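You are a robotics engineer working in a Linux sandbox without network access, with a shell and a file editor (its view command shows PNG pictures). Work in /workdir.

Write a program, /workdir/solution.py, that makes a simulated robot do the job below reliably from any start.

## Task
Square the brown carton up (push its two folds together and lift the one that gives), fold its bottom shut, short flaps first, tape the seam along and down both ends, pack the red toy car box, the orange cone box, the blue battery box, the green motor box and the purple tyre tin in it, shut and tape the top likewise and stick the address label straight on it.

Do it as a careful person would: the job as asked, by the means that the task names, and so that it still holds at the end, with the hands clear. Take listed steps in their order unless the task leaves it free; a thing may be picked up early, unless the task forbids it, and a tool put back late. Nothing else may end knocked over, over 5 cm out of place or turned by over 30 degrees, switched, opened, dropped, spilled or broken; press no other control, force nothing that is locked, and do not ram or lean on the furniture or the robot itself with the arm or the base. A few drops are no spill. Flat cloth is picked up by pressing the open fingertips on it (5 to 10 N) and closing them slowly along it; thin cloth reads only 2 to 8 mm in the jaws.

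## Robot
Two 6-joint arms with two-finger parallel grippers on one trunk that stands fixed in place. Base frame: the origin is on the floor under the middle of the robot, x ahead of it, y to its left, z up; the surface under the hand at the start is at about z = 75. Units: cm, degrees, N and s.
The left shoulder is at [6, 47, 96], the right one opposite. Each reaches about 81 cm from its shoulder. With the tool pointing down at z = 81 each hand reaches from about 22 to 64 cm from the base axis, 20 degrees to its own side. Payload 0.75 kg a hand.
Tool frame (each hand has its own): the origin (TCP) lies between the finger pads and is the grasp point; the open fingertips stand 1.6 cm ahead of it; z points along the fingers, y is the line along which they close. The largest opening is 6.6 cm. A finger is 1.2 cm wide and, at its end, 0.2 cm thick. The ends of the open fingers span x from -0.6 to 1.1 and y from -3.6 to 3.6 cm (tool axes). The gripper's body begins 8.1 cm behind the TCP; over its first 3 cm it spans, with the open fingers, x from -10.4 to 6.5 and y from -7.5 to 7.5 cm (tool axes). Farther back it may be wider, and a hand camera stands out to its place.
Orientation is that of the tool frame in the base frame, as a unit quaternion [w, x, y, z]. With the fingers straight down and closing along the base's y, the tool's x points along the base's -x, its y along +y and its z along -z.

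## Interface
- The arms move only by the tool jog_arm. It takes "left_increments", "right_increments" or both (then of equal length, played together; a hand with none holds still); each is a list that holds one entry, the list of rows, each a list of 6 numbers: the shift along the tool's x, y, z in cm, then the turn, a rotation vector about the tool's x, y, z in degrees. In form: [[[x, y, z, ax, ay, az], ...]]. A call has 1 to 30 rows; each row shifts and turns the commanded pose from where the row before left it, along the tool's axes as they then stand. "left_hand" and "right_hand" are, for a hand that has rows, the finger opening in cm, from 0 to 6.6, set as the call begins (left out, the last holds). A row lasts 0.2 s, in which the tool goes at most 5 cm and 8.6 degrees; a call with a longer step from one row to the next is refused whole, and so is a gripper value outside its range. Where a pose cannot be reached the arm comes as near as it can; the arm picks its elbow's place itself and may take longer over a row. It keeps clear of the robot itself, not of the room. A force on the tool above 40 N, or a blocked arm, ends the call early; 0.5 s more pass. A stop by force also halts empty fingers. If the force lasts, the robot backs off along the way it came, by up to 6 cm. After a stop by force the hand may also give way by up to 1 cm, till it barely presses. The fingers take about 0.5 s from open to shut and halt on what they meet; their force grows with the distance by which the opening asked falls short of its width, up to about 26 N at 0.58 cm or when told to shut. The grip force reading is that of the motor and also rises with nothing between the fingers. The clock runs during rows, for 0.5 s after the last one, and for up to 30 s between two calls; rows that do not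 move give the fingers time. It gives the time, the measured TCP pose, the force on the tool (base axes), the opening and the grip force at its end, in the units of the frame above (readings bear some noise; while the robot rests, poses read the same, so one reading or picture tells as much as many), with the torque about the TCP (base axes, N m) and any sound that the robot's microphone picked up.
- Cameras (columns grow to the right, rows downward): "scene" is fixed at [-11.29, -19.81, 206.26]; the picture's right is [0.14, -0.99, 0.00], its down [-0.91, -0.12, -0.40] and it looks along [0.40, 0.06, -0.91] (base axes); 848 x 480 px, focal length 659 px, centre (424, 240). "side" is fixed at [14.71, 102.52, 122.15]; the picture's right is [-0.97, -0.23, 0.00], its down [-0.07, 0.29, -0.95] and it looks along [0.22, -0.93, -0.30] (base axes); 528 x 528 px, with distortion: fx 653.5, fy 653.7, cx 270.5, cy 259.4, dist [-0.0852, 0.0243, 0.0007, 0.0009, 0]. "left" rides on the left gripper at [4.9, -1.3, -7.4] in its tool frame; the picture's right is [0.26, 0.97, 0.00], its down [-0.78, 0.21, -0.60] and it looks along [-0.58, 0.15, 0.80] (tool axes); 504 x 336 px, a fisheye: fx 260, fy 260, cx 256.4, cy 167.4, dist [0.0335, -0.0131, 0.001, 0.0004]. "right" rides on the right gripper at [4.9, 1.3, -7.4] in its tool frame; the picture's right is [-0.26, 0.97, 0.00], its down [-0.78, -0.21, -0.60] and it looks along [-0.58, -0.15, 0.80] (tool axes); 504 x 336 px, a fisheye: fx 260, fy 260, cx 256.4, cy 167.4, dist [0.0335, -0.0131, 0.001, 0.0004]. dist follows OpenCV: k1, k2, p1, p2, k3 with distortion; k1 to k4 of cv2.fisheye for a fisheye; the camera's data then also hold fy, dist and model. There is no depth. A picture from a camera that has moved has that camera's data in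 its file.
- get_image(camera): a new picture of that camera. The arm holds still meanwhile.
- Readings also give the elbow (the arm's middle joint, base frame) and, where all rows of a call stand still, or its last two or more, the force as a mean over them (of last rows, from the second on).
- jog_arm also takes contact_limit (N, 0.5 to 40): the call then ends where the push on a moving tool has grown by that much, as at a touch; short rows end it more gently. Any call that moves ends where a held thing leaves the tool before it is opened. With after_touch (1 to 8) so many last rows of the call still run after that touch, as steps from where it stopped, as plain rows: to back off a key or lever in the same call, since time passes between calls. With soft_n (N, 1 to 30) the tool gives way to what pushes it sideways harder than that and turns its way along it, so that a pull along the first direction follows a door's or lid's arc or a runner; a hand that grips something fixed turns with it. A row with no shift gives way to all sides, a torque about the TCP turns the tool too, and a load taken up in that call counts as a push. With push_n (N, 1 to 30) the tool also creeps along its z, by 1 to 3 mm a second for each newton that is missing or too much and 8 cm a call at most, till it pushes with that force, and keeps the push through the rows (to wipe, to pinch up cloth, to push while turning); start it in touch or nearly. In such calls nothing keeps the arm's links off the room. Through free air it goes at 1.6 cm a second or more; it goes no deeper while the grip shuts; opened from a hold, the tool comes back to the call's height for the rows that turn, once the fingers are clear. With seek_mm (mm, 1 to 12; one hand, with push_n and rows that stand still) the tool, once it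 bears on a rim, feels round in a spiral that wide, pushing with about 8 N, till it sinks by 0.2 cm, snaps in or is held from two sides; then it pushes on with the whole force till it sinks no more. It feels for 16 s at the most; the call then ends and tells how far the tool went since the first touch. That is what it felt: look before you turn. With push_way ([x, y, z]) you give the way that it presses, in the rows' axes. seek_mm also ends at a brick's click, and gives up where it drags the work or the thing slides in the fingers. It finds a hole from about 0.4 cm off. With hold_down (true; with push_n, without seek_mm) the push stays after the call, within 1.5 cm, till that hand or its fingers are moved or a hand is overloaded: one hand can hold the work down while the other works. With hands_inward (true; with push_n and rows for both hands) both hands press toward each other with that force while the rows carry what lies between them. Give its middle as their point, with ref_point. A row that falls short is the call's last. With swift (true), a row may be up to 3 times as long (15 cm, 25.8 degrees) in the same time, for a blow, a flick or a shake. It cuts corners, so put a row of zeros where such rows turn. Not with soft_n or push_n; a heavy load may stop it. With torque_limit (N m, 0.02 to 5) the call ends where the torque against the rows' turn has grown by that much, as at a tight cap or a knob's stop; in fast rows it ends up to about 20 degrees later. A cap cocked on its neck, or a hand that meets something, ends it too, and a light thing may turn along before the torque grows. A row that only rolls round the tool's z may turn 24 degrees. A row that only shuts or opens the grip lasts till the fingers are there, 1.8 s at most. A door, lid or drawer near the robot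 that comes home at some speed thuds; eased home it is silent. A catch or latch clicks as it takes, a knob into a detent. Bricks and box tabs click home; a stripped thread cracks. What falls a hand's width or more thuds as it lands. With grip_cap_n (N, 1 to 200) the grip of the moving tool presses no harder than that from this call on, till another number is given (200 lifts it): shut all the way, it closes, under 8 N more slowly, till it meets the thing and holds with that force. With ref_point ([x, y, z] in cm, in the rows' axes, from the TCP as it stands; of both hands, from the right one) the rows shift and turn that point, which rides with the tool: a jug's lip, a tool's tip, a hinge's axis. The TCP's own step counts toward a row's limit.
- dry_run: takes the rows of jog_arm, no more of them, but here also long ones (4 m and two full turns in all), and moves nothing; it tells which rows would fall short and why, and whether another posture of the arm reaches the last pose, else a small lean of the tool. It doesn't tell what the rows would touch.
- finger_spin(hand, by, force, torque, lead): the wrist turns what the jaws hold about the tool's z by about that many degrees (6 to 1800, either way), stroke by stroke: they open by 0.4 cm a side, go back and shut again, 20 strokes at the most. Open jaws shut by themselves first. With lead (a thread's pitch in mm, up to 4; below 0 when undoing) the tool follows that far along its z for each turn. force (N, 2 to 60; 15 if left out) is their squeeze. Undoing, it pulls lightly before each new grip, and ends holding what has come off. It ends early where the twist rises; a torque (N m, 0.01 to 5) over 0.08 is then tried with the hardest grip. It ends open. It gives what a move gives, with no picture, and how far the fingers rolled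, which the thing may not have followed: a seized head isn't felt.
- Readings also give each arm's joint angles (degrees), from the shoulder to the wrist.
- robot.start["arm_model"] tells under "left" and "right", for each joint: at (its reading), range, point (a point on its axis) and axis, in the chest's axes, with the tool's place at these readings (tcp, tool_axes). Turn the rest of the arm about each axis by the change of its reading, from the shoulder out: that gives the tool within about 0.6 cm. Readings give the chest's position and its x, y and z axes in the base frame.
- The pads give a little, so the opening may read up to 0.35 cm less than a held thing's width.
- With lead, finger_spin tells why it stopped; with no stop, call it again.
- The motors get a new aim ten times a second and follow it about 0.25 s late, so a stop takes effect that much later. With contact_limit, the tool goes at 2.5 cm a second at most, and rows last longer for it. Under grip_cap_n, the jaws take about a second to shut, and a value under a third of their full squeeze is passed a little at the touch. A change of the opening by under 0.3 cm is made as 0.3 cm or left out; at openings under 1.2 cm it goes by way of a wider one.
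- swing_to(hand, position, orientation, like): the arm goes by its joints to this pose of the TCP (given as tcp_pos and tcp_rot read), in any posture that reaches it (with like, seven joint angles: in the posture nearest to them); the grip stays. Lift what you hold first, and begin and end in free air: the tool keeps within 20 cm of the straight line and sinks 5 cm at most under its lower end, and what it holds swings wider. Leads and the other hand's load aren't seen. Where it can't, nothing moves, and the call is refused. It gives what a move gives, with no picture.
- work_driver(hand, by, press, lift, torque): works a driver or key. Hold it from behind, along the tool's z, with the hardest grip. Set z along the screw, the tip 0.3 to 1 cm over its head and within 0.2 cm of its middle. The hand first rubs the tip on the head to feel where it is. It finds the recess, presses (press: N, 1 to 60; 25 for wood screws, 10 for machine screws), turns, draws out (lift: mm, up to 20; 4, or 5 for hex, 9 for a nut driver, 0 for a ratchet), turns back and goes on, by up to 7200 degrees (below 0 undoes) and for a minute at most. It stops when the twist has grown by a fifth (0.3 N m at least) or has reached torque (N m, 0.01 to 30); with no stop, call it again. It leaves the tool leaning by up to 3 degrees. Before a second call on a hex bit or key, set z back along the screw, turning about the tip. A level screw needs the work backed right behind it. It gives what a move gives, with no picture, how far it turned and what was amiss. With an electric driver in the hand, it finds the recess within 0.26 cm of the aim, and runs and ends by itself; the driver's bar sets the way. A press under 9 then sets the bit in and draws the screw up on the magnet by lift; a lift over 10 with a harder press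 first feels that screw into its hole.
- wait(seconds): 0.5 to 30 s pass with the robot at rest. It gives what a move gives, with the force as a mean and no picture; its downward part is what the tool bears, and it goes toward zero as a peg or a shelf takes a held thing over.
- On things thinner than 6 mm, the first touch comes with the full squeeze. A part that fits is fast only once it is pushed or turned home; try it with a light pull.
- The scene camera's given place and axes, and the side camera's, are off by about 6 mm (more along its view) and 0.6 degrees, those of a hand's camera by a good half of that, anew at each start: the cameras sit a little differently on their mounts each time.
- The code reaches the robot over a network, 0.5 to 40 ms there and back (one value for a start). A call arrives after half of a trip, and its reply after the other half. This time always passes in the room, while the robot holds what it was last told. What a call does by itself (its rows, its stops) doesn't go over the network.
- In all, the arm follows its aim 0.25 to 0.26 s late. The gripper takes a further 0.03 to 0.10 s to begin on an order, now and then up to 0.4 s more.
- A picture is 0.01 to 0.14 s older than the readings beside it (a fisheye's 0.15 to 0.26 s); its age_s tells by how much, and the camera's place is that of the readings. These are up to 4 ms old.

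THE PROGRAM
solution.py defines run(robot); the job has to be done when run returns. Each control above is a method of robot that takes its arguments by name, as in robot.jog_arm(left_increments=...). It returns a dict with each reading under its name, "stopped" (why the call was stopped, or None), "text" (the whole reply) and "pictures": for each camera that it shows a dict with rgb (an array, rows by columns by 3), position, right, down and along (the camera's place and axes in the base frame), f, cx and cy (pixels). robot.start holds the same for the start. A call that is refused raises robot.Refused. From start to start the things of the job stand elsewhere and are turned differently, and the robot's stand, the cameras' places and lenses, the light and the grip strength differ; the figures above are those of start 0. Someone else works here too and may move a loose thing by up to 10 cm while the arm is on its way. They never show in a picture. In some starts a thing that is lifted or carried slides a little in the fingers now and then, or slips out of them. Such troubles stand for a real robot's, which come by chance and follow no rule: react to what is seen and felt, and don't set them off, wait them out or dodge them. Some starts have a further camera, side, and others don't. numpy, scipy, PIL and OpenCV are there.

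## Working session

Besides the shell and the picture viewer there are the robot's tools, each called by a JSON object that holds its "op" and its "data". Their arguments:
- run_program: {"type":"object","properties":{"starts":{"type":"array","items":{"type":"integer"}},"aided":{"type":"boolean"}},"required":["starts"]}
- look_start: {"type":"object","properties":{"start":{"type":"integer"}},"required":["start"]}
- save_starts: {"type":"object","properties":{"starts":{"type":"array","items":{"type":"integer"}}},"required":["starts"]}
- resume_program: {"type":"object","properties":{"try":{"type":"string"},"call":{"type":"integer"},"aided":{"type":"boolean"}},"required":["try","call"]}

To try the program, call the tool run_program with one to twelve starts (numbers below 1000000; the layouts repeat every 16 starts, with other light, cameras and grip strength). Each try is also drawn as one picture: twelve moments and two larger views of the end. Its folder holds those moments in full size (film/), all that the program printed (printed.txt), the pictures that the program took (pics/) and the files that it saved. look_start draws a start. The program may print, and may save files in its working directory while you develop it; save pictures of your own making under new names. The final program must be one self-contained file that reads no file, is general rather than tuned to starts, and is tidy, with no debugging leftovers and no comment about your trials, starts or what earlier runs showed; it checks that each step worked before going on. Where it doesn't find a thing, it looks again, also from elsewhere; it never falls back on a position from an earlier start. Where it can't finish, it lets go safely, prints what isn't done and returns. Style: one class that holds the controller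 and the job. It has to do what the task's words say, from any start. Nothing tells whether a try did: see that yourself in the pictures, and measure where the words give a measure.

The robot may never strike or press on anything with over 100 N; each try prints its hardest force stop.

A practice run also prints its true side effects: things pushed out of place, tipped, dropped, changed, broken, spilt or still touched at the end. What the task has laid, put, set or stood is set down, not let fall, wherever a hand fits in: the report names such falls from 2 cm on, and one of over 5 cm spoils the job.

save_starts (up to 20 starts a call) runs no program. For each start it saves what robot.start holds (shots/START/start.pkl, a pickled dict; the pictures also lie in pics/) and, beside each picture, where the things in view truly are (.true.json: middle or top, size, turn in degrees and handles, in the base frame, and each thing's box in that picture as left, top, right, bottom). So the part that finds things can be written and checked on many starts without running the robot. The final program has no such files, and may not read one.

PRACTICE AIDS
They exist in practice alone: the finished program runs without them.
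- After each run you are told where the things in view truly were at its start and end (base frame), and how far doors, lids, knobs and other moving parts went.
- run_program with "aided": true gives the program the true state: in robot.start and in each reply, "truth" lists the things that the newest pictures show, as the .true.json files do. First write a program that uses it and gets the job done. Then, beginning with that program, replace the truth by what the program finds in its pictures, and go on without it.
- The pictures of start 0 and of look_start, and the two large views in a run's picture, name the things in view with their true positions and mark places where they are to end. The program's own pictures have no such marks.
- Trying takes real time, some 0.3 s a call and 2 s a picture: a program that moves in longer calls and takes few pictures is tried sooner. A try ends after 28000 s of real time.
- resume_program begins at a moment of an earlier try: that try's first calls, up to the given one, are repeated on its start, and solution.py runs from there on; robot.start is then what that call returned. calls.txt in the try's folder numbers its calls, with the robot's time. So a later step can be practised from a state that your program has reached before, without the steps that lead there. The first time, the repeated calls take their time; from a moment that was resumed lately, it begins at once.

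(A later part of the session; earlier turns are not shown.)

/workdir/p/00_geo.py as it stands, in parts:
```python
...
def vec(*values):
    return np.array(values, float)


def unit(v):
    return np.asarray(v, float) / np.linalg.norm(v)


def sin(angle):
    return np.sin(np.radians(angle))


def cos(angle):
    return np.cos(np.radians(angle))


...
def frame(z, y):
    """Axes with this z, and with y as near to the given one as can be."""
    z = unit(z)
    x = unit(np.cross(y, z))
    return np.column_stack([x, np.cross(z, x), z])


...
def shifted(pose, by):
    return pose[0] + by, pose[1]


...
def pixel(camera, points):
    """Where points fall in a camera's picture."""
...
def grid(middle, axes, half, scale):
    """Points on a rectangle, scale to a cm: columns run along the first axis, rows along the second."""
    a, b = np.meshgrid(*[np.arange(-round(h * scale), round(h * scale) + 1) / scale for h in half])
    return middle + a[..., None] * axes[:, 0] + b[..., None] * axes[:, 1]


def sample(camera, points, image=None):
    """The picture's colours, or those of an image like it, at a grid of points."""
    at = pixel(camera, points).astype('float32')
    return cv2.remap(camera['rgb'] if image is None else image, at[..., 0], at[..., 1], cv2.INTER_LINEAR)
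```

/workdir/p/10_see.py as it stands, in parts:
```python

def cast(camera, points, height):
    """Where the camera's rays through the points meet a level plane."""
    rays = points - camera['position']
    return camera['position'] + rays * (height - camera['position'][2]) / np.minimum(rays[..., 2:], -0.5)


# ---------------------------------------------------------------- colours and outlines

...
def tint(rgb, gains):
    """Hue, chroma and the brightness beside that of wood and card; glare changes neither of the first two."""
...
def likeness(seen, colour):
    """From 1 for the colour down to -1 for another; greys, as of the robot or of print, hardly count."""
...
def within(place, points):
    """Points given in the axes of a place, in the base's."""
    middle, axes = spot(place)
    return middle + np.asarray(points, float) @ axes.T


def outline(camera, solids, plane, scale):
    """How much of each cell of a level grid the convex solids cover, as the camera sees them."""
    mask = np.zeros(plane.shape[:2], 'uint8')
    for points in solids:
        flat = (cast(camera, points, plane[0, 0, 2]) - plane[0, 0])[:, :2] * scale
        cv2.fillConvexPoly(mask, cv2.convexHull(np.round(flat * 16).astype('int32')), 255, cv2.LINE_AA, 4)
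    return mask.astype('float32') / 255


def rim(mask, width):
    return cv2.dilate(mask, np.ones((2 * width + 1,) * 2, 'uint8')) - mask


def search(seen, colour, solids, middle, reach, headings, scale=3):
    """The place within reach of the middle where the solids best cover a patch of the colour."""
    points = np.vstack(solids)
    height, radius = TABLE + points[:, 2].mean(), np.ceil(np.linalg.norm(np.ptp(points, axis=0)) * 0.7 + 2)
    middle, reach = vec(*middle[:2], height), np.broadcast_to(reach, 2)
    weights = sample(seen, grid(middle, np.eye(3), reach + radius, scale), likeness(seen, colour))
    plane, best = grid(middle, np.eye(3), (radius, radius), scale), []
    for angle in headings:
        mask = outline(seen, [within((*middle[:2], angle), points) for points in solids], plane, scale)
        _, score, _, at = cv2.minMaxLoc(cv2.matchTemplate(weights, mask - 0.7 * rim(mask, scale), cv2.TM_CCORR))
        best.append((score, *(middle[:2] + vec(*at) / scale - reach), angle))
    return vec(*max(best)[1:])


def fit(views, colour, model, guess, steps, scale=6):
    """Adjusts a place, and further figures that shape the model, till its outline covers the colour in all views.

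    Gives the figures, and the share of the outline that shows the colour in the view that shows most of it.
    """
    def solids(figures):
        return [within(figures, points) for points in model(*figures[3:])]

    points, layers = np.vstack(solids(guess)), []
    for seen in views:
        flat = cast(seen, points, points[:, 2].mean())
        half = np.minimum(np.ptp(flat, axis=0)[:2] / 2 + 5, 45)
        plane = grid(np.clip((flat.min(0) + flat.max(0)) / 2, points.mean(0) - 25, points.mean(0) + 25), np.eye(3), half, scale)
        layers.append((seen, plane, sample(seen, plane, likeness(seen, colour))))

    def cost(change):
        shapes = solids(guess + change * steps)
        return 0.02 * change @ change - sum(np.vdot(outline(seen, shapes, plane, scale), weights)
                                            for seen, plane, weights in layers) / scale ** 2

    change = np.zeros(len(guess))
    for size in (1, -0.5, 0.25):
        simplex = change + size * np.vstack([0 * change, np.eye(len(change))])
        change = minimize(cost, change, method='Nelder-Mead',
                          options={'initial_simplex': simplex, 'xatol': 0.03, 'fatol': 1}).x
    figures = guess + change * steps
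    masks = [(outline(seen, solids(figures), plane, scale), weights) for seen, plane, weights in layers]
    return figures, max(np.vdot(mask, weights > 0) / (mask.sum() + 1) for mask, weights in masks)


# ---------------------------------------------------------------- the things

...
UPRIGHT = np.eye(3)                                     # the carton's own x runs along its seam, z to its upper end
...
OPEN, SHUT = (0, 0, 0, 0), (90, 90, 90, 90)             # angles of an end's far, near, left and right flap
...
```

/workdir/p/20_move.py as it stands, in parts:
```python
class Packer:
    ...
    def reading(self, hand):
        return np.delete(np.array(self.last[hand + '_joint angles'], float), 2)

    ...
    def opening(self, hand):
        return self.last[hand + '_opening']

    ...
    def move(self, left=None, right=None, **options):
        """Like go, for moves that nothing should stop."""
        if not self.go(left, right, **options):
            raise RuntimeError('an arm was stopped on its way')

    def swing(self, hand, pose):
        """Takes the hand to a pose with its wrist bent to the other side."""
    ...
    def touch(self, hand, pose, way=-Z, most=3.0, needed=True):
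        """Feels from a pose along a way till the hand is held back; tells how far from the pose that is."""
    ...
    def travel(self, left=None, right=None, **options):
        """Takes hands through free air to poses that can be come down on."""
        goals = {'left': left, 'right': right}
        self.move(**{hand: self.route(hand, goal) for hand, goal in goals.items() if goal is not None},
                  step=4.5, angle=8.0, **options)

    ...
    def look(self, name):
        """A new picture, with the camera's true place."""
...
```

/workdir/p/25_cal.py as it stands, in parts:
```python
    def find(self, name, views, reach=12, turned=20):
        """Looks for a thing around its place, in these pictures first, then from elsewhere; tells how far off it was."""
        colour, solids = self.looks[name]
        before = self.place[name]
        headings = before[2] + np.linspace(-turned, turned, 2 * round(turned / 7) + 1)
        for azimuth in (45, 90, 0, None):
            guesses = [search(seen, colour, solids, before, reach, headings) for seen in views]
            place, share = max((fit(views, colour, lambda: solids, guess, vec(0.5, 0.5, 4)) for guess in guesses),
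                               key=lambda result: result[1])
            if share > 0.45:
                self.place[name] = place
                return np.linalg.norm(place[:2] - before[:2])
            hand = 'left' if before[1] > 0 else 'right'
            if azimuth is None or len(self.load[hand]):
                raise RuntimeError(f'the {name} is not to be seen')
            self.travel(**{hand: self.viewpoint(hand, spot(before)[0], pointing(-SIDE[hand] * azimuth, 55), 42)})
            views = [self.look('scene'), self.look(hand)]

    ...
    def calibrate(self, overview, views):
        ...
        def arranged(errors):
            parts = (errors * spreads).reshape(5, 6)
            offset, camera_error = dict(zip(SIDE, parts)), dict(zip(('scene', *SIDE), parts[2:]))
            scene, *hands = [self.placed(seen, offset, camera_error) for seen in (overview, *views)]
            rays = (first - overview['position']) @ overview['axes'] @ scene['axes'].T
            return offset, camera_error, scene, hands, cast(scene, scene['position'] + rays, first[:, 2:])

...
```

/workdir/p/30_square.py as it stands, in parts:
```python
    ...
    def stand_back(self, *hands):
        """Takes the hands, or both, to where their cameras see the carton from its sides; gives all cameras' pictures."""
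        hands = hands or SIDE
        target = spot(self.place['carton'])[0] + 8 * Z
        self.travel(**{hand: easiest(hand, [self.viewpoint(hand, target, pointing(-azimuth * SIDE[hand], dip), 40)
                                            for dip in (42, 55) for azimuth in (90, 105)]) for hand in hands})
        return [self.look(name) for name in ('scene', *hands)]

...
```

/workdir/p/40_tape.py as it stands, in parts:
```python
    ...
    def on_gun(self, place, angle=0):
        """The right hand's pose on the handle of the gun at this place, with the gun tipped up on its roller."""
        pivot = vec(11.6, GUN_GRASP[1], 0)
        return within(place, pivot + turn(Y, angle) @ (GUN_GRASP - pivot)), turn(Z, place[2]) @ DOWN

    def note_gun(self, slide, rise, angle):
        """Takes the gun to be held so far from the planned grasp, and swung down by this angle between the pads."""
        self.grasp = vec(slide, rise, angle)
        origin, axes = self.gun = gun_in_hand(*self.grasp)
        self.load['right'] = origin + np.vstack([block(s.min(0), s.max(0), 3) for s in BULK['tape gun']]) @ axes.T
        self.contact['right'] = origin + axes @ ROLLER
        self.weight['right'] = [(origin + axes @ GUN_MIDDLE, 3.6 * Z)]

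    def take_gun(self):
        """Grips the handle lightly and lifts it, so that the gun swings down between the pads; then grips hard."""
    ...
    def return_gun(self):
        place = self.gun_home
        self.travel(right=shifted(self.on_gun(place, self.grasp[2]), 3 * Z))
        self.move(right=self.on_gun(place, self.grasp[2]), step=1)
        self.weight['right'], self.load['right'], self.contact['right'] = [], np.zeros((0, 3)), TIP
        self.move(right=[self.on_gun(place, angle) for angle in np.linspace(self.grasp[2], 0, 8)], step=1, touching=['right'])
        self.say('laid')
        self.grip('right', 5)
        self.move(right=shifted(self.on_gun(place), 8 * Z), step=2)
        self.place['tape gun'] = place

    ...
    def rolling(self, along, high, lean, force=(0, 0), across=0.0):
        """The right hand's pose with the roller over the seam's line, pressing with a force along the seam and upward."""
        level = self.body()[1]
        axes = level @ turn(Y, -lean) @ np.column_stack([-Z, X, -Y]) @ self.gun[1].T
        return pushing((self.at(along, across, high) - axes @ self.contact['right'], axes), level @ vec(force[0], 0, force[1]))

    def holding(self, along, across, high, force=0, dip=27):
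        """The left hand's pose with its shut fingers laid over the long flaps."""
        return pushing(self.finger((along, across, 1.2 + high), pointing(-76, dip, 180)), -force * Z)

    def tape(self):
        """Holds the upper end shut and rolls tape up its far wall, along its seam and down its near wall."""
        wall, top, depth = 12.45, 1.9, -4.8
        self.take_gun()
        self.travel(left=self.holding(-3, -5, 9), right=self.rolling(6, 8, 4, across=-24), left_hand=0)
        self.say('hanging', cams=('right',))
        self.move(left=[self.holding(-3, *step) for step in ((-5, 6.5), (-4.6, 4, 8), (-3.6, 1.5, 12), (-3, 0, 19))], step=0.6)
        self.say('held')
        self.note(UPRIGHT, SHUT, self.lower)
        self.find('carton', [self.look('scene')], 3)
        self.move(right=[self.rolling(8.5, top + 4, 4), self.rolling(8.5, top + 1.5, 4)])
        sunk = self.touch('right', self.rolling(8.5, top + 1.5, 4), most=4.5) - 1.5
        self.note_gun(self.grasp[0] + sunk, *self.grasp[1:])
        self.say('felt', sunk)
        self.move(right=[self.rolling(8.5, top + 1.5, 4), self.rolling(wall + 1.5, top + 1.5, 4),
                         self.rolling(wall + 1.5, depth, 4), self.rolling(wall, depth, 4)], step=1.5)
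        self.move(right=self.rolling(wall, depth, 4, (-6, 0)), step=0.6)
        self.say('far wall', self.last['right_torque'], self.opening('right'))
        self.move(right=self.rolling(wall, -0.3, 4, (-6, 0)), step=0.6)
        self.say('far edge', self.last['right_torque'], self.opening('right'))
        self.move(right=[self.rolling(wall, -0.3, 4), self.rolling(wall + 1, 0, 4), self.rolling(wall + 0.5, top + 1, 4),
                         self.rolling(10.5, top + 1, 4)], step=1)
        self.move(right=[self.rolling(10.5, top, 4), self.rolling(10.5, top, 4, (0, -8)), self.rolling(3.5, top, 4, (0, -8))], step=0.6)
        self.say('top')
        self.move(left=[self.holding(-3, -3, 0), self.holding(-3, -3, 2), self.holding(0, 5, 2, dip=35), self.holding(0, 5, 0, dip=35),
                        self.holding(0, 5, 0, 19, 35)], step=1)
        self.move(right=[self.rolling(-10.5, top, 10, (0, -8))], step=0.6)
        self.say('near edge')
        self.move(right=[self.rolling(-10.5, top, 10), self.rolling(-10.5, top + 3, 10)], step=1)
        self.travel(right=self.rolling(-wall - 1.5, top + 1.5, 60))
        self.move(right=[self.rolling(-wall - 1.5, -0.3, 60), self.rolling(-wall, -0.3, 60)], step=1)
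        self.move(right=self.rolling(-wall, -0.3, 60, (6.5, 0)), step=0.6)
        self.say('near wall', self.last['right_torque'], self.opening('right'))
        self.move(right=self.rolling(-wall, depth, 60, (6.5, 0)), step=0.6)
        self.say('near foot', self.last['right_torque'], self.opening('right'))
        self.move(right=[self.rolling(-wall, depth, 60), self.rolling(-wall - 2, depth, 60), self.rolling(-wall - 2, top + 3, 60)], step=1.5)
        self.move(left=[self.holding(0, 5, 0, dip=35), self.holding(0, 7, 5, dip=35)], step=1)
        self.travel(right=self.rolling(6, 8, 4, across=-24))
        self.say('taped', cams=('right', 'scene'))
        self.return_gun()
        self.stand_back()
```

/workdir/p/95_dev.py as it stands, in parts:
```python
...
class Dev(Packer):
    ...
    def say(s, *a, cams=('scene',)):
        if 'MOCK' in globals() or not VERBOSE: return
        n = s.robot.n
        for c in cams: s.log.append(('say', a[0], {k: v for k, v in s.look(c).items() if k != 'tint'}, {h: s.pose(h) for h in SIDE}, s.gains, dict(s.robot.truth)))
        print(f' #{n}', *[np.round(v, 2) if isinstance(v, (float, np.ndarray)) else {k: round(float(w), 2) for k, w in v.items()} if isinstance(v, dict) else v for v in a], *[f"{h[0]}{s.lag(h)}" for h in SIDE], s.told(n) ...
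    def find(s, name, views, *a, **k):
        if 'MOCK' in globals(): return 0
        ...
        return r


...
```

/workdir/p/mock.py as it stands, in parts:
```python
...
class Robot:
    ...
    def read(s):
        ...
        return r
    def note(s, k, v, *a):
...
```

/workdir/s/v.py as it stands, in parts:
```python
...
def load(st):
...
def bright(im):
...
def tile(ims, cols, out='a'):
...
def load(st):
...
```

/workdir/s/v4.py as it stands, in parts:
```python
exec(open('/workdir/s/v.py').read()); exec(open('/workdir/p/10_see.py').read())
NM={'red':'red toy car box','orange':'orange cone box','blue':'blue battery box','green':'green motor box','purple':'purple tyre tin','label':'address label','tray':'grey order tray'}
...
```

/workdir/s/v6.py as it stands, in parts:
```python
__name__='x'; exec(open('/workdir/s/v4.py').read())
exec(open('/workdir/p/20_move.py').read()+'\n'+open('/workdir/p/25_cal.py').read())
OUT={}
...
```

```bash
cd /workdir; python - <<'E'
f='/workdir/p/40_tape.py'; s=open(f).read()
s=s.replace("        self.travel(right=shifted(self.on_gun(place, self.grasp[2]), 3 * Z))\n","        self.move(right=shifted(self.on_gun(place, self.grasp[2]), 4 * Z), step=2, angle=5)\n")
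a=s.index("    def tape(self):")
s=s[:a]+'''    def tape(self):
        """Holds the upper end shut and rolls tape up its far wall, along its seam and down its near wall."""
        wall, top, depth = 12.45, 1.9, -4.8
        self.take_gun()
        self.move(right=self.rolling(4, 3, 15, across=-20), step=2, angle=5)
        self.say('hanging', cams=('right',))
        self.travel(left=self.holding(-3, -5, 9), left_hand=0)
        self.move(left=[self.holding(-3, *step) for step in ((-5, 6.5), (-4.6, 4, 8), (-3.6, 1.5, 12), (-3, 0, 19))], step=0.6)
        self.say('held')
        self.note(UPRIGHT, SHUT, self.lower)
        self.find('carton', [self.look('scene')], 3)
        self.move(right=[self.rolling(8.5, top + 3, 15, across=-12), self.rolling(8.5, top + 3, 15), self.rolling(8.5, top + 1.5, 15)])
        sunk = self.touch('right', self.rolling(8.5, top + 1.5, 15), most=4.5) - 1.5
        self.note_gun(self.grasp[0] + sunk, *self.grasp[1:])
        self.say('felt', sunk)
        self.move(right=[self.rolling(8.5, top + 1.2, 15), self.rolling(wall + 1.2, top + 1.2, 20),
                         self.rolling(wall + 1.2, depth, 5), self.rolling(wall, depth, 5)], step=1.5)
        self.move(right=self.rolling(wall, depth, 5, (-6, 0)), step=0.6)
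        self.say('far wall', self.last['right_torque'], self.opening('right'))
        self.move(right=self.rolling(wall, -0.3, 12, (-6, 0)), step=0.6)
        self.say('far edge', self.last['right_torque'], self.opening('right'))
        self.move(right=[self.rolling(wall, -0.3, 12), self.rolling(wall + 1, 0, 15), self.rolling(wall + 0.5, top + 1, 20),
                         self.rolling(10.5, top + 1, 15)], step=1)
        self.move(right=[self.rolling(10.5, top, 15), self.rolling(10.5, top, 15, (0, -8)), self.rolling(3.5, top, 5, (0, -8))], step=0.6)
        self.say('top')
        self.move(left=[self.holding(-3, -3, 0), self.holding(-3, -3, 2), self.holding(0, 5, 2, dip=35), self.holding(0, 5, 0, dip=35),
                        self.holding(0, 5, 0, 19, 35)], step=1)
        self.move(right=[self.rolling(-10.5, top, 12, (0, -8))], step=0.6)
        self.say('near edge')
        self.move(right=[self.rolling(-10.5, top, 12), self.rolling(-11, top + 4, 12), self.rolling(-12, top + 5, 12, across=-4)], step=1)
        self.swing('right', self.rolling(-wall - 2, top + 4, 60, across=-4))
        self.say('swung', self.reading('right'))
        self.move(right=[self.rolling(-wall - 1.5, top + 1, 60), self.rolling(-wall - 1.5, -0.3, 60), self.rolling(-wall, -0.3, 60)], step=1)
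        self.move(right=self.rolling(-wall, -0.3, 60, (6.5, 0)), step=0.6)
        self.say('near wall', self.last['right_torque'], self.opening('right'))
        self.move(right=self.rolling(-wall, depth, 60, (6.5, 0)), step=0.6)
        self.say('near foot', self.last['right_torque'], self.opening('right'))
        self.move(right=[self.rolling(-wall, depth, 60), self.rolling(-wall - 2, depth, 60), self.rolling(-wall - 2, top + 4, 60, across=-4)], step=1.5)
        self.swing('right', self.rolling(-12, top + 5, 12, across=-4))
        self.move(left=[self.holding(0, 5, 0, dip=35), self.holding(0, 7, 5, dip=35)], step=1)
        self.move(right=[self.rolling(-8, top + 4, 12, across=-15), self.rolling(4, 3, 15, across=-20)], step=2, angle=5)
        self.say('taped', cams=('right', 'scene'))
        self.return_gun()
        self.stand_back()

'''
open(f,'w').write(s)
E
p/b; time python p/mock.py
```

```text
park           lim=((19.0,r,4,12),11) arms=((5.5,12),9) room=((13.6,l,12,tabl),7) speed=((-7.2,r,12),11)
square_up      lim=((13.4,l,1,800),15) arms=((14.0,831),2) room=((-0.3,r,2,tape),2) speed=((-10.0,r,768),1)
lock_square    lim=((5.8,l,5,851),11) arms=((8.0,848),2) room=((0.5,l,848,plat),11) speed=((-10.1,l,854),0)
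stand_up       lim=((25.5,r,2,864),15) arms=((18.8,892),15) room=((0.8,r,865,plat),11) speed=((-11.6,r,892),15)
fold_shut      lim=((15.6,l,4,923),11) arms=((1.5,952),1) room=((7.0,l,930,tabl),2) speed=((-11.0,l,933),12)
tape           lim=((14.5,l,4,1048),11) arms=((9.0,1048),1) room=((1.6,r,990,tape),0) speed=((-11.8,l,1029),11)
time 269
real	0m42.194s
user	1m23.154s
sys	0m0.167s
```

{"op": "run_program", "data": {"starts": [3,11,12], "aided": true}}

```text
start 3: the program ran to its end; ended at 254 s after 132 calls; force stops 1, the hardest at 40 N; side effects: parcel back bottom is still touched; picture: runs/075_start3/film.png
truly, at the start (base frame, cm): brown carton middle [38.3, -6.0, 75.2], turned -101.0 degrees; red toy car box middle [32.7, 24.3, 77.2], turned -90.0 degrees; brown carton inside top [33.9, -5.2, 82.8], turned -101.0 degrees; orange cone box middle [40.1, 24.7, 77.0], turned -90.0 degrees; blue battery box middle [47.0, 21.5, 77.2], turned -90.0 degrees; green motor box middle [41.1, 13.5, 76.9], turned -90.0 degrees; purple tyre tin middle [33.1, 13.1, 77.2], turned -90.0 degrees; address label middle [59.4, 12.7, 82.5], turned -83.0 degrees; grey order tray middle [39.5, 19.5, 75.6], turned -90.0 degrees; brown carton front bottom flap middle [29.6, -4.3, 75.2], turned to 0.0 degrees (shut 90.0, open 0.0); brown carton left wall middle [39.0, -2.6, 75.8], turned to 2.0 degrees (shut 90.0, open 0.0); brown carton left bottom flap middle [30.6, -0.9, 75.8], turned to 0.0 degrees (shut 90.0, open 0.0); brown carton back wall middle [35.4, -20.7, 76.1], turned to 178.0 degrees (shut 90.0, open 0.0); brown carton back bottom flap middle [26.7, -19.0, 76.1], turned to 0.0 degrees (shut 90.0, open 0.0); brown carton right wall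 middle [34.7, -24.2, 75.4], turned to 2.0 degrees (shut 90.0, open 0.0); brown carton front top flap middle [47.0, -7.7, 75.2], turned to 0.0 degrees (shut 90.0, open 0.0)
truly, at the end (base frame, cm): brown carton middle [42.4, -1.9, 87.5], turned 169.0 degrees; red toy car box middle [32.7, 24.3, 77.2], turned -90.0 degrees; brown carton inside top [41.0, -9.5, 92.0], turned 169.0 degrees; orange cone box middle [40.1, 24.7, 77.0], turned -90.0 degrees; blue battery box middle [47.0, 21.5, 77.2], turned -90.0 degrees; green motor box middle [41.1, 13.5, 76.9], turned -90.0 degrees; purple tyre tin middle [33.1, 13.1, 77.2], turned -90.0 degrees; address label middle [59.4, 12.7, 82.5], turned -83.0 degrees; brown carton back bottom flap middle [39.6, -16.7, 96.4], turned to 4.4 degrees (shut 90.0, open 0.0); brown carton left bottom flap middle [48.9, -10.9, 94.3], turned to 56.0 degrees (shut 90.0, open 0.0); brown carton right bottom flap middle [33.0, -8.0, 94.5], turned to 52.7 degrees (shut 90.0, open 0.0); brown carton back wall middle [39.6, -17.0, 87.5], turned to 90.0 degrees (shut 90.0, open 0.0); brown carton front bottom flap middle [42.4, -1.9, 96.4], turned to -0.1 degrees (shut 90.0, open 0.0); brown carton left wall middle [52.0, -11.5, 87.5], turned to 90.0 degrees (shut 90.0, open 0.0); brown carton right wall middle [30.0, -7.4, 87.5], turned to 90.0 degrees (shut 90.0, open 0.0); grey order tray middle [39.5, 19.5, 75.6], turned -90.0 degrees
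truly, parts that move: brown carton front bottom flap turns from 90 (shut) to 0 (open) degrees: 0 at the start, -2.8 to 8 on the way, -0.1 at the end; brown carton left wall turns from 90 (shut) to 0 (open) degrees: 2 at the start, 2 to 92.5 on the way, 90 at the end; brown carton left bottom flap turns from 90 (shut) to 0 (open) degrees: 0 at the start, 0 to 98.3 on the way, 56 at the end; brown carton back wall turns from 90 (shut) to 0 (open) degrees: 178 at the start, 87.5 to 178 on the way, 90 at the end; brown carton back bottom flap turns from 90 (shut) to 0 (open) degrees: 0 at the start, -4.2 to 4.4 on the way, 4.4 at the end; brown carton right wall turns from 90 (shut) to 0 (open) degrees: 2 at the start, 2 to 92.5 on the way, 90 at the end; brown carton front top flap turns from 90 (shut) to 0 (open) degrees: 0 at the start, -10.3 to 0.6 on the way, -0.7 at the end; brown carton right bottom flap turns from 90 (shut) to 0 (open) degrees: -0 at the start, -0 to 102.8 on the way, 52.7 at the end
== get_bearings #40 t=81
 #44 found tape gun [ 50.  -41.   12.7] 0.2 
 #44 found carton [ 37.4 -13.  -10.7] 0.2 C[38.3, -6.0, 75.2] -101.0 t0 rw=2
 #52 found tape gun [ 50.  -41.   12.6] 0.1 
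 #52 found carton [ 42.4 -14.7   0.8] 5.3 C[41.5, -7.4, 75.2] -90.0 t0 rw=2
 #62 at folds {'left': -0.07, 'right': -0.06} 0.84 37.19 l[0.3 0.  0.4] r[ 0.7 -0.7  0.1] C[41.4, -6.7, 75.3] -89.0 t0 lw=2 rw=2 
 #64 pushed -0.25 l[0.7 0.9 0.4] r[ 1.  -2.1 -0.1] C[41.7, -6.6, 75.2] -89.0 t0 lw=16 rw=16 
 #66 pushed -1.64 l[0.7 0.8 0.3] r[ 1.1 -1.5  0.7] C[41.8, -6.7, 75.3] -89.0 t0 lw=38 rw=38 
 #68 arc l[0.7 0.5 0.1] r[ 1.1 -1.2  1.2] C[41.8, -6.7, 75.3] -89.0 t1 lw=61 rw=61 
 #70 arc l[ 0.3  0.4 -0.6] r[ 0.9 -0.3  1.4] C[41.4, -6.4, 75.2] -87.0 t0 lw=91 rw=91 
 #73 held l[ 0.  -0.2 -0.3] r[ 0.   0.4 -0.2] C[41.4, -6.5, 75.2] -87.0 t0 lw=92 rw=92 
== square_up #74 t=135
 #77 flap l[-0.2 -0.2 -0.2] r[ 0.2  0.2 -0.2] C[41.7, -6.4, 75.2] -89.0 t0 bb=-3 lb=97 lw=91 rw=91 
 #87 found carton [42.3 -6.9 -0.2] 0.7 C[41.7, -6.2, 75.2] -89.0 t0 lb=47 lw=86 rw=86
== lock_square #87 t=161
 #91 taken l[ 0.2 -0.2  0.6] r[-0.1  0.2 -0.1] C[41.7, -6.2, 75.2] -89.0 t0 bb=2 fb=-1 lb=47 lw=86 rw=86 
== stand_up #97 t=187
 #103 found carton [ 41.7 -12.   -3.9] 0.7 C[42.1, -4.6, 87.6] 176.0 t90 fb=-3
 #105 pinned l[-0.   0.1  0. ] r[-0.1  0.4  0. ] C[41.7, -5.0, 87.6] 173.0 t90 fb=-1 lb=97 lw=87 rw=87 
 #107 near l[-0.1 -0.3  1. ] r[-0.   0.3 -0. ] C[42.1, -4.8, 87.6] 172.0 t90 bb=-2 fb=-1 lb=98 lw=87 rb=87 rw=87 
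 #109 short flaps l[-0.3 -0.2  0.1] r[ 0.9 -0.4  1.3] C[41.6, -5.5, 87.7] 168.0 t90 bb=-4 fb=-1 lb=94 lw=87 rb=103 rw=87 
 #111 wedged l[-0.  -0.3 -0.2] r[ 0.7 -0.3  1.3] C[41.4, -5.3, 87.7] 168.0 t90 bb=-4 bt=5 fb=-1 lb=92 lw=87 rb=53 rw=87 
 #115 left 40 l[0.2 0.2 1.3] r[ 0.4 -0.3  1.2] C[40.9, -7.3, 87.5] 169.0 t91 bt=18 fb=8 lb=92 lw=87 rb=53 rw=87 
 #117 out l[0.1 0.1 1.3] r[ 0.   0.3 -0.4] C[40.8, -7.5, 87.5] 169.0 t91 fb=8 ft=-10 lb=92 lw=87 rb=53 rw=87 
 #119 left 85 l[0.5 0.1 6.3] r[-0.   0.2 -0.3] C[41.0, -10.1, 87.5] 170.0 t91 fb=8 ft=-10 lb=91 lw=87 rb=53 rw=87 
 #127 found carton [ 40.  -15.4  -7.8] 3.8 C[40.9, -8.3, 87.6] 171.0 t90 bt=8 lb=64 lw=87
 #130 right 40 l[-0.2  0.1  0.1] r[ 0.4 -0.4  1.2] C[41.6, -4.6, 87.2] 170.0 t89 bb=4 lb=56 lw=90 rb=53 rw=90 
   STOP 132 stopped in row 10 (right hand): the force on the tool passed
FAIL fold_shut 132 an arm was stopped on its way

start 11: the program ran to its end; ended at 240 s after 124 calls; force stops 1, the hardest at 40 N; side effects: parcel back bottom is still touched; picture: runs/075_start11/film.png
truly, at the start (base frame, cm): brown carton middle [41.1, -3.0, 75.2], turned -92.0 degrees; red toy car box middle [27.7, 29.3, 77.2], turned -90.0 degrees; brown carton inside top [36.6, -2.9, 82.8], turned -92.0 degrees; orange cone box middle [35.1, 29.7, 77.0], turned -90.0 degrees; blue battery box middle [42.0, 26.5, 77.2], turned -90.0 degrees; green motor box middle [36.1, 18.5, 76.9], turned -90.0 degrees; purple tyre tin middle [28.1, 18.1, 77.2], turned -90.0 degrees; address label middle [53.8, 17.8, 82.5], turned -86.0 degrees; grey order tray middle [34.5, 24.5, 75.6], turned -90.0 degrees; brown carton left bottom flap middle [32.7, 0.8, 75.8], turned to 0.0 degrees (shut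 90.0, open 0.0); brown carton front bottom flap middle [32.2, -2.7, 75.2], turned to 0.0 degrees (shut 90.0, open 0.0); brown carton left wall middle [41.2, 0.5, 75.8], turned to 2.0 degrees (shut 90.0, open 0.0); label feeder middle [56.4, 18.0, 78.7], turned -86.0 degrees; remote control middle [56.2, 44.0, 76.3], turned -86.0 degrees; brown carton back bottom flap middle [31.8, -17.7, 76.1], turned to 0.0 degrees (shut 90.0, open 0.0); brown carton left top flap middle [49.7, 0.2, 75.8], turned to 0.0 degrees (shut 90.0, open 0.0)
truly, at the end (base frame, cm): brown carton middle [40.0, -2.5, 87.6], turned 172.0 degrees; red toy car box middle [27.7, 29.3, 77.2], turned -90.0 degrees; brown carton inside top [38.9, -10.1, 92.0], turned 172.0 degrees; orange cone box middle [35.1, 29.7, 77.0], turned -90.0 degrees; blue battery box middle [42.0, 26.5, 77.2], turned -90.0 degrees; green motor box middle [36.1, 18.5, 76.9], turned -90.0 degrees; purple tyre tin middle [28.1, 18.1, 77.2], turned -90.0 degrees; address label middle [53.8, 17.8, 82.5], turned -86.0 degrees; brown carton back bottom flap middle [37.5, -17.4, 96.4], turned to 3.3 degrees (shut 90.0, open 0.0); brown carton left bottom flap middle [46.8, -11.2, 94.5], turned to 53.1 degrees (shut 90.0, open 0.0); brown carton right bottom flap middle [30.9, -8.9, 94.2], turned to 58.8 degrees (shut 90.0, open 0.0); brown carton back wall middle [37.5, -17.6, 87.5], turned to 91.1 degrees (shut 90.0, open 0.0); brown carton front bottom flap middle [40.0, -2.4, 96.5], turned to -1.2 degrees (shut 90.0, open 0.0); brown carton left wall middle [49.8, -11.7, 87.6], turned to 88.9 degrees (shut 90.0, open 0.0); brown carton right wall middle [27.7, -8.4, 87.6], turned to 88.9 degrees (shut 90.0, open 0.0);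 grey order tray middle [34.5, 24.5, 75.6], turned -90.0 degrees
truly, parts that move: brown carton left bottom flap turns from 90 (shut) to 0 (open) degrees: 0 at the start, 0 to 96.8 on the way, 53.1 at the end; brown carton front bottom flap turns from 90 (shut) to 0 (open) degrees: 0 at the start, -3.3 to 9.8 on the way, -1.2 at the end; brown carton left wall turns from 90 (shut) to 0 (open) degrees: 2 at the start, 2 to 92.1 on the way, 88.9 at the end; brown carton back bottom flap turns from 90 (shut) to 0 (open) degrees: 0 at the start, -6.5 to 4.7 on the way, 3.3 at the end; brown carton left top flap turns from 90 (shut) to 0 (open) degrees: 0 at the start, 0 to 0 on the way, 0 at the end; brown carton right bottom flap turns from 90 (shut) to 0 (open) degrees: -0 at the start, -0 to 108.5 on the way, 58.8 at the end; brown carton right wall turns from 90 (shut) to 0 (open) degrees: 2 at the start, 2 to 92.1 on the way, 88.9 at the end; brown carton back wall turns from 90 (shut) to 0 (open) degrees: 178 at the start, 87.9 to 178 on the way, 91.1 at the end
== get_bearings #40 t=81
 #44 found tape gun [ 46.6 -38.4   7.5] 0.1 
 #44 found carton [ 41.5 -10.   -0.6] 0.2 C[41.1, -3.0, 75.2] -92.0 t0 rw=2
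 #54 at folds {'left': 0.38, 'right': -0.05} 0.8 37.31 l[0.3 0.1 0.3] r[ 0.  -0.7  0.1] C[41.2, -2.4, 75.2] -92.0 t0 lw=2 rw=2 
 #56 pushed -0.32 l[0.7 1.  0.4] r[ 0.4 -2.1 -0.6] C[41.4, -2.3, 75.2] -92.0 t0 lw=14 rw=14 
 #58 pushed -1.82 l[0.7 1.  0.3] r[ 0.7 -1.4  0.4] C[41.5, -2.2, 75.3] -91.0 t0 lw=38 rw=38 
 #60 arc l[0.6 0.7 0.2] r[ 0.7 -0.8  1.3] C[41.5, -2.2, 75.3] -91.0 t1 lw=62 rw=62 
 #62 arc l[-0.2  0.6 -0.6] r[ 0.6 -0.2  1.4] C[41.1, -1.9, 75.2] -89.0 t0 lw=91 rw=91 
 #65 held l[-0.2  0.2 -0.5] r[-0.   0.3 -0.1] C[41.1, -1.9, 75.2] -89.0 t0 lw=92 rw=92 
== square_up #66 t=120
 #69 flap l[-0.3 -0.   0.1] r[ 0.2  0.2 -0.1] C[41.3, -1.9, 75.2] -89.0 t0 lb=97 lw=91 rw=91 
 #79 found carton [41.7 -2.3 -0. ] 0.8 C[41.3, -1.7, 75.3] -90.0 t1 lb=48 lw=84 rw=84
== lock_square #79 t=147
 #83 taken l[ 0.3 -0.1  0.7] r[-0.2  0.2 -0.1] C[41.3, -1.6, 75.2] -90.0 t1 bb=3 fb=-2 lb=48 lw=85 rw=85 
== stand_up #89 t=172
 #95 found carton [ 38.7 -12.1  -3.9] 0.3 C[39.5, -5.0, 87.6] 176.0 t90 fb=-3 ft=1
 #97 pinned l[-0.1 -0.  -0.1] r[0.1 0.3 0.4] C[38.8, -5.0, 87.6] 173.0 t90 fb=-1 lb=93 lw=87 rw=87 
 #99 near l[0.  0.  0.5] r[-0.   0.3  0.3] C[38.8, -4.9, 87.6] 173.0 t90 bb=-1 fb=-1 lb=94 lw=87 rb=108 rw=87 
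 #101 short flaps l[-0.1 -0.1  0.5] r[ 1.1 -0.3  1.4] C[38.8, -5.2, 87.7] 172.0 t90 bb=-6 fb=-1 lb=92 lw=87 rb=108 rw=87 
 #103 wedged l[ 0.3 -0.  -0.4] r[ 0.9 -0.2  1.4] C[38.6, -5.2, 87.7] 172.0 t90 bb=-6 bt=3 fb=-1 lb=92 lw=87 rb=59 rw=87 
 #107 left 40 l[0.3 0.4 2.1] r[ 0.6 -0.4  1.1] C[38.1, -7.6, 87.5] 173.0 t91 bt=19 fb=10 lb=92 lw=87 rb=59 rw=87 
 #109 out l[0.2 0.2 2.1] r[-0.1  0.  -0.3] C[38.1, -7.6, 87.6] 173.0 t91 fb=10 ft=-8 lb=92 lw=87 rb=59 rw=87 
 #111 left 85 l[0.6 0.1 7.1] r[-0.1 -0.1 -0.2] C[38.3, -10.5, 87.5] 174.0 t91 fb=10 ft=-12 lb=92 lw=87 rb=60 rw=87 
 #119 found carton [ 37.3 -15.8  -5.1] 4.0 C[38.3, -8.7, 87.6] 174.0 t90 bb=-1 bt=8 fb=-1 rb=59
 #122 right 40 l[-0.2  0.2  0.1] r[ 0.5 -0.4  1.2] C[38.7, -5.2, 87.2] 173.0 t89 bb=5 fb=-1 lb=53 lw=90 rb=59 rw=90 
   STOP 124 stopped in row 9 (right hand): the force on the tool passed 
FAIL fold_shut 124 an arm was stopped on its way

start 12: the program ran to its end; ended at 256 s after 132 calls; force stops 1, the hardest at 41 N; side effects: parcel back bottom is still touched; picture: runs/075_start12/film.png
truly, at the start (base frame, cm): red toy car box middle [42.7, 24.3, 77.2], turned -90.0 degrees; brown carton inside top [47.1, -11.0, 82.8], turned -95.0 degrees; orange cone box middle [50.1, 24.7, 77.0], turned -90.0 degrees; blue battery box middle [57.0, 21.5, 77.2], turned -90.0 degrees; green motor box middle [51.1, 13.5, 76.9], turned -90.0 degrees; purple tyre tin middle [43.1, 13.1, 77.2], turned -90.0 degrees; address label middle [68.2, 12.8, 82.5], turned -85.0 degrees; brown carton left bottom flap middle [43.4, -7.2, 75.8], turned to 0.0 degrees (shut 90.0, open 0.0); brown carton front bottom flap middle [42.7, -10.7, 75.2], turned to 0.0 degrees (shut 90.0, open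 0.0); brown carton back bottom flap middle [41.5, -25.6, 76.1], turned to 0.0 degrees (shut 90.0, open 0.0); grey order tray middle [49.5, 19.5, 75.6], turned -90.0 degrees; brown carton right bottom flap middle [41.6, -29.1, 75.4], turned to -0.0 degrees (shut 90.0, open 0.0); brown carton left wall middle [51.8, -7.9, 75.8], turned to 2.0 degrees (shut 90.0, open 0.0); brown carton back wall middle [50.4, -26.3, 76.1], turned to 178.0 degrees (shut 90.0, open 0.0); brown carton right wall middle [50.1, -29.8, 75.4], turned to 2.0 degrees (shut 90.0, open 0.0)
truly, at the end (base frame, cm): brown carton middle [46.0, -2.0, 87.4], turned 170.0 degrees; red toy car box middle [42.7, 24.3, 77.2], turned -90.0 degrees; brown carton inside top [44.8, -9.6, 92.0], turned 170.0 degrees; orange cone box middle [50.1, 24.7, 77.0], turned -90.0 degrees; blue battery box middle [57.0, 21.5, 77.2], turned -90.0 degrees; green motor box middle [51.1, 13.5, 76.9], turned -90.0 degrees; purple tyre tin middle [43.1, 13.1, 77.2], turned -90.0 degrees; address label middle [68.2, 12.8, 82.5], turned -85.0 degrees; brown carton back bottom flap middle [43.5, -16.8, 96.5], turned to 4.2 degrees (shut 90.0, open 0.0); brown carton left bottom flap middle [52.8, -10.9, 94.5], turned to 53.3 degrees (shut 90.0, open 0.0); brown carton right bottom flap middle [36.7, -8.2, 94.5], turned to 53.1 degrees (shut 90.0, open 0.0); brown carton back wall middle [43.5, -17.2, 87.6], turned to 90.2 degrees (shut 90.0, open 0.0); brown carton front bottom flap middle [46.1, -1.9, 96.3], turned to -0.4 degrees (shut 90.0, open 0.0); brown carton left wall middle [55.8, -11.5, 87.5], turned to 89.8 degrees (shut 90.0, open 0.0); brown carton right wall middle [33.7, -7.8, 87.5], turned to 89.8 degrees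 (shut 90.0, open 0.0); grey order tray middle [49.5, 19.5, 75.6], turned -90.0 degrees
truly, parts that move: brown carton left bottom flap turns from 90 (shut) to 0 (open) degrees: 0 at the start, 0 to 94.9 on the way, 53.3 at the end; brown carton front bottom flap turns from 90 (shut) to 0 (open) degrees: 0 at the start, -3.4 to 8 on the way, -0.4 at the end; brown carton back bottom flap turns from 90 (shut) to 0 (open) degrees: 0 at the start, -6.2 to 4.3 on the way, 4.2 at the end; brown carton right bottom flap turns from 90 (shut) to 0 (open) degrees: -0 at the start, -0 to 100.9 on the way, 53.1 at the end; brown carton left wall turns from 90 (shut) to 0 (open) degrees: 2 at the start, 2 to 90.5 on the way, 89.8 at the end; brown carton back wall turns from 90 (shut) to 0 (open) degrees: 178 at the start, 89.5 to 178 on the way, 90.2 at the end; brown carton right wall turns from 90 (shut) to 0 (open) degrees: 2 at the start, 2 to 90.5 on the way, 89.8 at the end; brown carton left top flap turns from 90 (shut) to 0 (open) degrees: 0 at the start, 0 to 0 on the way, 0 at the end
== get_bearings #40 t=82
 #44 found tape gun [ 57.3 -44.7 -10.4] 0.3 
 #44 found carton [ 51.2 -19.1  -4.6] 0.2 C[51.6, -11.4, 75.2] -95.0 t0 rw=2
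 #52 found tape gun [ 57.3 -44.8 -10.5] 0.1 
 #52 found carton [ 47.1 -17.1  -1. ] 4.5 C[47.2, -9.4, 75.2] -91.0 t0 rw=2
 #63 at folds {'left': -0.2, 'right': -0.02} 0.81 37.43 l[0.2 0.2 0.4] r[ 0.4 -0.7  0. ] C[47.2, -8.8, 75.3] -91.0 t0 lw=2 rw=2 
 #65 pushed -0.36 l[0.7 1.  0.4] r[ 0.5 -2.1 -0.2] C[47.5, -8.9, 75.2] -91.0 t0 lw=16 rw=16 
 #67 pushed -1.83 l[0.7 0.9 0.3] r[ 0.7 -1.5  0.5] C[47.5, -8.9, 75.3] -91.0 t0 lw=38 rw=38 
 #69 arc l[0.6 0.6 0.2] r[ 0.7 -1.2  1. ] C[47.5, -8.9, 75.3] -90.0 t1 lw=60 rw=60 
 #71 arc l[ 0.4  0.6 -0.3] r[ 0.7 -0.5  1.2] C[47.2, -8.5, 75.2] -89.0 t0 lw=89 rw=89 
 #74 held l[-0.1 -0.  -0. ] r[-0.   0.2 -0.3] C[47.2, -8.5, 75.2] -89.0 t0 lw=90 rw=90 
== square_up #75 t=137
 #78 flap l[-0.1 -0.1 -0.1] r[ 0.6 -0.3 -0.3] C[48.3, -8.6, 75.2] -94.0 t0 lb=83 lw=87 rw=87 
 #87 found carton [ 48.2 -10.   -4.1] 1.6 C[48.1, -8.4, 75.3] -94.0 t1 lb=41 lw=83 rw=83
== lock_square #87 t=162
 #91 taken l[0.2 0.1 0. ] r[ 0.1  0.1 -0.2] C[48.1, -8.4, 75.3] -94.0 t1 bb=2 fb=-2 lb=41 lw=84 rw=84 
== stand_up #97 t=188
 #103 found carton [ 44.6 -12.   -4.1] 1.3 C[45.7, -4.4, 87.6] 177.0 t90 bt=-2 fb=-3 ft=1
 #105 pinned l[-0.1  0.  -0.2] r[-0.1  0.3  0.5] C[45.3, -4.4, 87.6] 172.0 t90 fb=-2 lb=88 lw=87 rw=87 
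 #107 near l[-0.2 -0.2  0.2] r[-0.1  0.2  0.1] C[45.4, -4.4, 87.6] 171.0 t90 bb=-4 fb=-1 lb=95 lw=88 rb=98 rw=88 
 #109 short flaps l[-0.4 -0.3 -0.1] r[ 0.6 -0.4  1.2] C[44.9, -5.0, 87.7] 168.0 t90 bb=-6 fb=-1 lb=93 lw=87 rb=101 rw=87 
 #111 wedged l[ 0.1 -0.1  0.1] r[ 0.5 -0.4  1.2] C[44.8, -5.0, 87.7] 169.0 t90 bb=-6 bt=5 fb=-1 lb=93 lw=87 rb=53 rw=87 
 #115 left 40 l[0.2 0.2 0.9] r[ 0.2 -0.3  1. ] C[44.3, -7.5, 87.6] 170.0 t91 bt=19 fb=8 lb=93 lw=87 rb=53 rw=87 
 #117 out l[0.3 0.2 1. ] r[ 0.   0.  -0.1] C[44.3, -7.6, 87.6] 170.0 t91 fb=8 ft=-7 lb=93 lw=87 rb=53 rw=87 
 #119 left 85 l[0.4 0.  6. ] r[-0.  -0.  -0.2] C[44.4, -10.2, 87.6] 171.0 t92 fb=8 ft=-10 lb=92 lw=87 rb=54 rw=87 
 #127 found carton [ 42.9 -16.   -8. ] 4.3 C[44.6, -8.5, 87.6] 172.0 t90 bt=10 lb=60 rb=53
 #130 right 40 l[-0.2  0.2 -0. ] r[ 0.5 -0.5  1.1] C[45.2, -4.9, 87.4] 171.0 t89 bb=4 lb=53 lw=90 rb=53 rw=90 
   STOP 132 stopped in row 11 (right hand): the force on the tool passed
FAIL fold_shut 132 an arm was stopped on its way
```

```bash
cd /workdir; python - <<'E'
f='/workdir/p/10_see.py'; s=open(f).read()
a=s.index("def cast("); b=s.index("# ---------------------------------------------------------------- colours")
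s=s[:a]+'''def cast(camera, points, origin, normal=Z):
    """Where the camera's rays through the points meet a plane whose normal points toward it."""
    rays = points - camera['position']
    return camera['position'] + rays * (((origin - camera['position']) @ normal) / np.minimum(rays @ normal, -0.5))[..., None]


'''+s[b:]
a=s.index("def outline("); b=s.index("def rim(")
s=s[:a]+'''def outline(camera, solids, plane):
    """How much of each cell of a grid the convex solids cover, as the camera sees them."""
    mask, cell = np.zeros(plane.shape[:2], 'uint8'), np.array([plane[0, 1], plane[1, 0]]) - plane[0, 0]
    normal = unit(np.cross(*cell))
    for points in solids:
        flat = (cast(camera, points, plane[0, 0], normal) - plane[0, 0]) @ cell.T / (cell[0] @ cell[0])
        cv2.fillConvexPoly(mask, cv2.convexHull(np.round(flat * 16).astype('int32')), 255, cv2.LINE_AA, 4)
    return mask.astype('float32') / 255


'''+s[b:]
s=s.replace("for points in solids], plane, scale)","for points in solids], plane)")
a=s.index("def fit("); b=s.index("# ---------------------------------------------------------------- the things")
s=s[:a]+'''def fit(views, colour, model, guess, steps, scale=6):
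    """Adjusts the figures that shape and place a model's solids till their outline covers the colour in all views.

    Gives the figures, and the share of the outline that shows the colour in the view that shows most of it.
    """
    points, layers = np.vstack(model(guess)), []
    middle = (points.min(0) + points.max(0)) / 2
    for seen in views:
        axes = frame(seen['position'] - middle, seen['axes'][:, 1])
        flat = (cast(seen, points, middle, axes[:, 2]) - middle) @ axes
        plane = grid(middle, axes, np.minimum(np.abs(flat).max(0)[:2] + 4, 45), scale)
        layers.append((seen, plane, sample(seen, plane, likeness(seen, colour))))

    def cost(change):
        shapes = model(guess + change * steps)
        return 0.02 * change @ change - sum(np.vdot(outline(seen, shapes, plane), weights)
                                            for seen, plane, weights in layers) / scale ** 2

    change = np.zeros(len(guess))
    for size in (1, -0.5, 0.25):
        simplex = change + size * np.vstack([0 * change, np.eye(len(change))])
        change = minimize(cost, change, method='Nelder-Mead',
                          options={'initial_simplex': simplex, 'xatol': 0.03, 'fatol': 1}).x
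    figures = guess + change * steps
    masks = [(outline(seen, model(figures), plane), weights) for seen, plane, weights in layers]
    return figures, max(np.vdot(mask, weights > 0) / (mask.sum() + 1) for mask, weights in masks)


'''+s[b:]
open(f,'w').write(s)
f='/workdir/p/25_cal.py'; s=open(f).read()
s=s.replace("max((fit(views, colour, lambda: solids, guess, vec(0.5, 0.5, 4)) for guess in guesses),\n                               key=lambda result: result[1])","max((fit(views, colour, lambda at: [within(at, points) for points in solids], guess,\n                                    vec(0.5, 0.5, 4)) for guess in guesses), key=lambda result: result[1])")
s=s.replace("cast(scene, scene['position'] + rays, first[:, 2:])","cast(scene, scene['position'] + rays, first)")
open(f,'w').write(s)
E
cat > s/f.py <<'E'
import pickle, time
exec(open('/workdir/s/map.py').read())
exec(open('/workdir/s/v.py').read().split("def bright")[1].join(["def bright", ""]).split("TOP =")[0])
def logs(pattern):
    for f in sorted(glob.glob(f'/workdir/runs/{pattern}/finds.pkl')):
        for e in pickle.load(open(f, 'rb')): yield f.split('/')[-2], e
def ready(views, gains):
    for v in views: v['tint'] = tint(v['rgb'], gains[v['name']])
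    return views
def draw(seen, solids, colour=None, pad=25):
    im = bright(seen['rgb']) if colour is None else np.dstack([((likeness(seen, colour) + 1) * 127).astype('uint8')] * 3)
    P = pixel(seen, np.vstack(solids)); lo = np.maximum(P.min(0) - pad, 0).astype(int); hi = np.minimum(P.max(0) + pad, im.shape[1::-1]).astype(int)
    k = 330 / max(hi - lo); im = cv2.resize(np.ascontiguousarray(im[lo[1]:hi[1], lo[0]:hi[0]]), None, fx=k, fy=k, interpolation=cv2.INTER_CUBIC)
    for s in solids:
        if len(s) == 4: s = np.vstack([np.linspace(s[i], s[j], 8) for i, j in ((0, 1), (1, 3), (3, 2), (2, 0))]); p = pixel(seen, s)
        else: p = cv2.convexHull(pixel(seen, s).astype('float32'))[:, 0]
        cv2.polylines(im, [np.round(((p - lo + .5) * k - .5) * 8).astype('int32')], True, (0, 255, 255), 1, cv2.LINE_AA, 3)
    return im
E
cat > s/f1.py <<'E'
exec(open('/workdir/s/f.py').read())
ims = []
for run, e in logs('07[345]*'):
    if e[0] != 'carton': continue
    name, place, looks, views, gains, T = e
    if len(looks[1]) == 1 or np.vstack(looks[1])[:, 2].max() < 20: continue
    c, b = T['brown carton'], T['brown carton back wall']
    if min(c['n'], b['n']) < max(t['n'] for t in T.values()) - 6: continue
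    true = vec(*(vec(*c['centre']) + vec(*b['centre']))[:2] / 2, (c['yaw'] + 360) % 360 - 180, 180 - b['now'])
    if true[3] < 75: continue
    views = ready(views, gains); t = time.time()
    sh = np.array(looks[1])
    def model(f): return list(within(f, sh @ np.column_stack([X, vec(cos(f[3]), sin(f[3]), 0), Z]).T))
    a = fit(views, 'brown', lambda f: list(within(f, sh)), place, vec(.5, .5, 4))[0]
    g, share = fit(views, 'brown', model, np.r_[place, 88], vec(.5, .5, 4, 4))
    print(run, true, 'old', place - true[:3], 'new', a - true[:3], 'shear', g - true, round(share, 2), round(time.time() - t, 1))
    if run.startswith('074') and len(ims) < 12 and (len(ims) < 6 or '11' in run): ims += [draw(v, model(true)) for v in views]
tile(ims, 3)
E
python s/f1.py
```

```text
074_start0 [ 42.2 -16.9  -4.   84. ] old [-0.2 -0.2 -0.2] new [-0.3 -0.2 -2.4] shear [-0.5 -0.2 -0.6  0.5] 0.83 0.3
074_start0 [ 42.6 -16.8  -6.   87.4] old [-0.3 -0.2  0. ] new [-0.4 -0.2 -0.8] shear [-0.5 -0.2 -0.1  0.1] 0.96 0.3
074_start0 [ 42.5 -17.   -6.   89.3] old [-0.4 -0.2 -0.3] new [-0.5 -0.2 -0.6] shear [-0.5 -0.2 -0.2 -0.1] 0.95 0.3
074_start11 [ 41.5 -12.6  -4.   84. ] old [0.3 0.4 0.1] new [ 0.4  0.4 -0.8] shear [ 0.3  0.4  0.9 -0.7] 0.85 0.3
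074_start11 [ 41.  -14.2  -7.   87.4] old [0.2 0.3 1. ] new [0.3 0.3 0.7] shear [0.3 0.3 1.1 1. ] 0.96 0.3
074_start11 [ 40.9 -14.2  -7.   89.1] old [0.3 0.5 0.9] new [0.3 0.4 0.8] shear [0.3 0.4 0.9 0.7] 0.96 0.3
074_start12 [ 44.8 -12.2  -4.   82.6] old [ 0.4  0.1 -0.3] new [ 0.5  0.1 -0.7] shear [-0.   0.1  0.5 -0. ] 0.89 0.3
074_start12 [ 45.  -14.3  -6.   87.4] old [-0.  -0.2  0.5] new [ 0.  -0.1 -1. ] shear [ 0.  -0.1  0.7 -0.6] 0.98 0.3
074_start12 [ 44.8 -14.5  -6.   88.9] old [ 0.  -0.1  0.1] new [ 0.  -0.  -0.4] shear [ 0.  -0.   0.2 -0.4] 0.94 0.3
075_start11 [ 38.1 -12.6  -4.   83.7] old [0.5 0.5 0.1] new [ 0.7  0.4 -1.3] shear [ 0.5  0.4  1.2 -0.2] 0.87 0.3
075_start11 [ 37.  -16.2  -6.   86.3] old [0.3 0.4 0.9] new [ 0.3  0.5 -0.1] shear [0.4 0.5 0.7 1. ] 0.9 0.3
075_start12 [ 44.2 -11.9  -3.   82.4] old [ 0.4 -0.1 -1.1] new [ 0.6 -0.1 -1.6] shear [ 0.  -0.  -0.4  1.1] 0.89 0.3
075_start12 [ 43.1 -16.1  -8.   86.8] old [-0.2  0.1  0. ] new [ 0.   0.4 -2.7] shear [ 0.   0.3  0.6 -0.6] 0.91 0.3
075_start3 [ 40.9 -12.2  -4.   84.1] old [0.8 0.2 0.1] new [ 0.8  0.2 -0.9] shear [ 0.6  0.3  0.5 -0.4] 0.81 0.3
075_start3 [ 39.3 -15.8  -9.   87.1] old [0.7 0.4 1.2] new [0.5 0.5 0.4] shear [0.5 0.4 0.5 0.2] 0.86 0.3
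```

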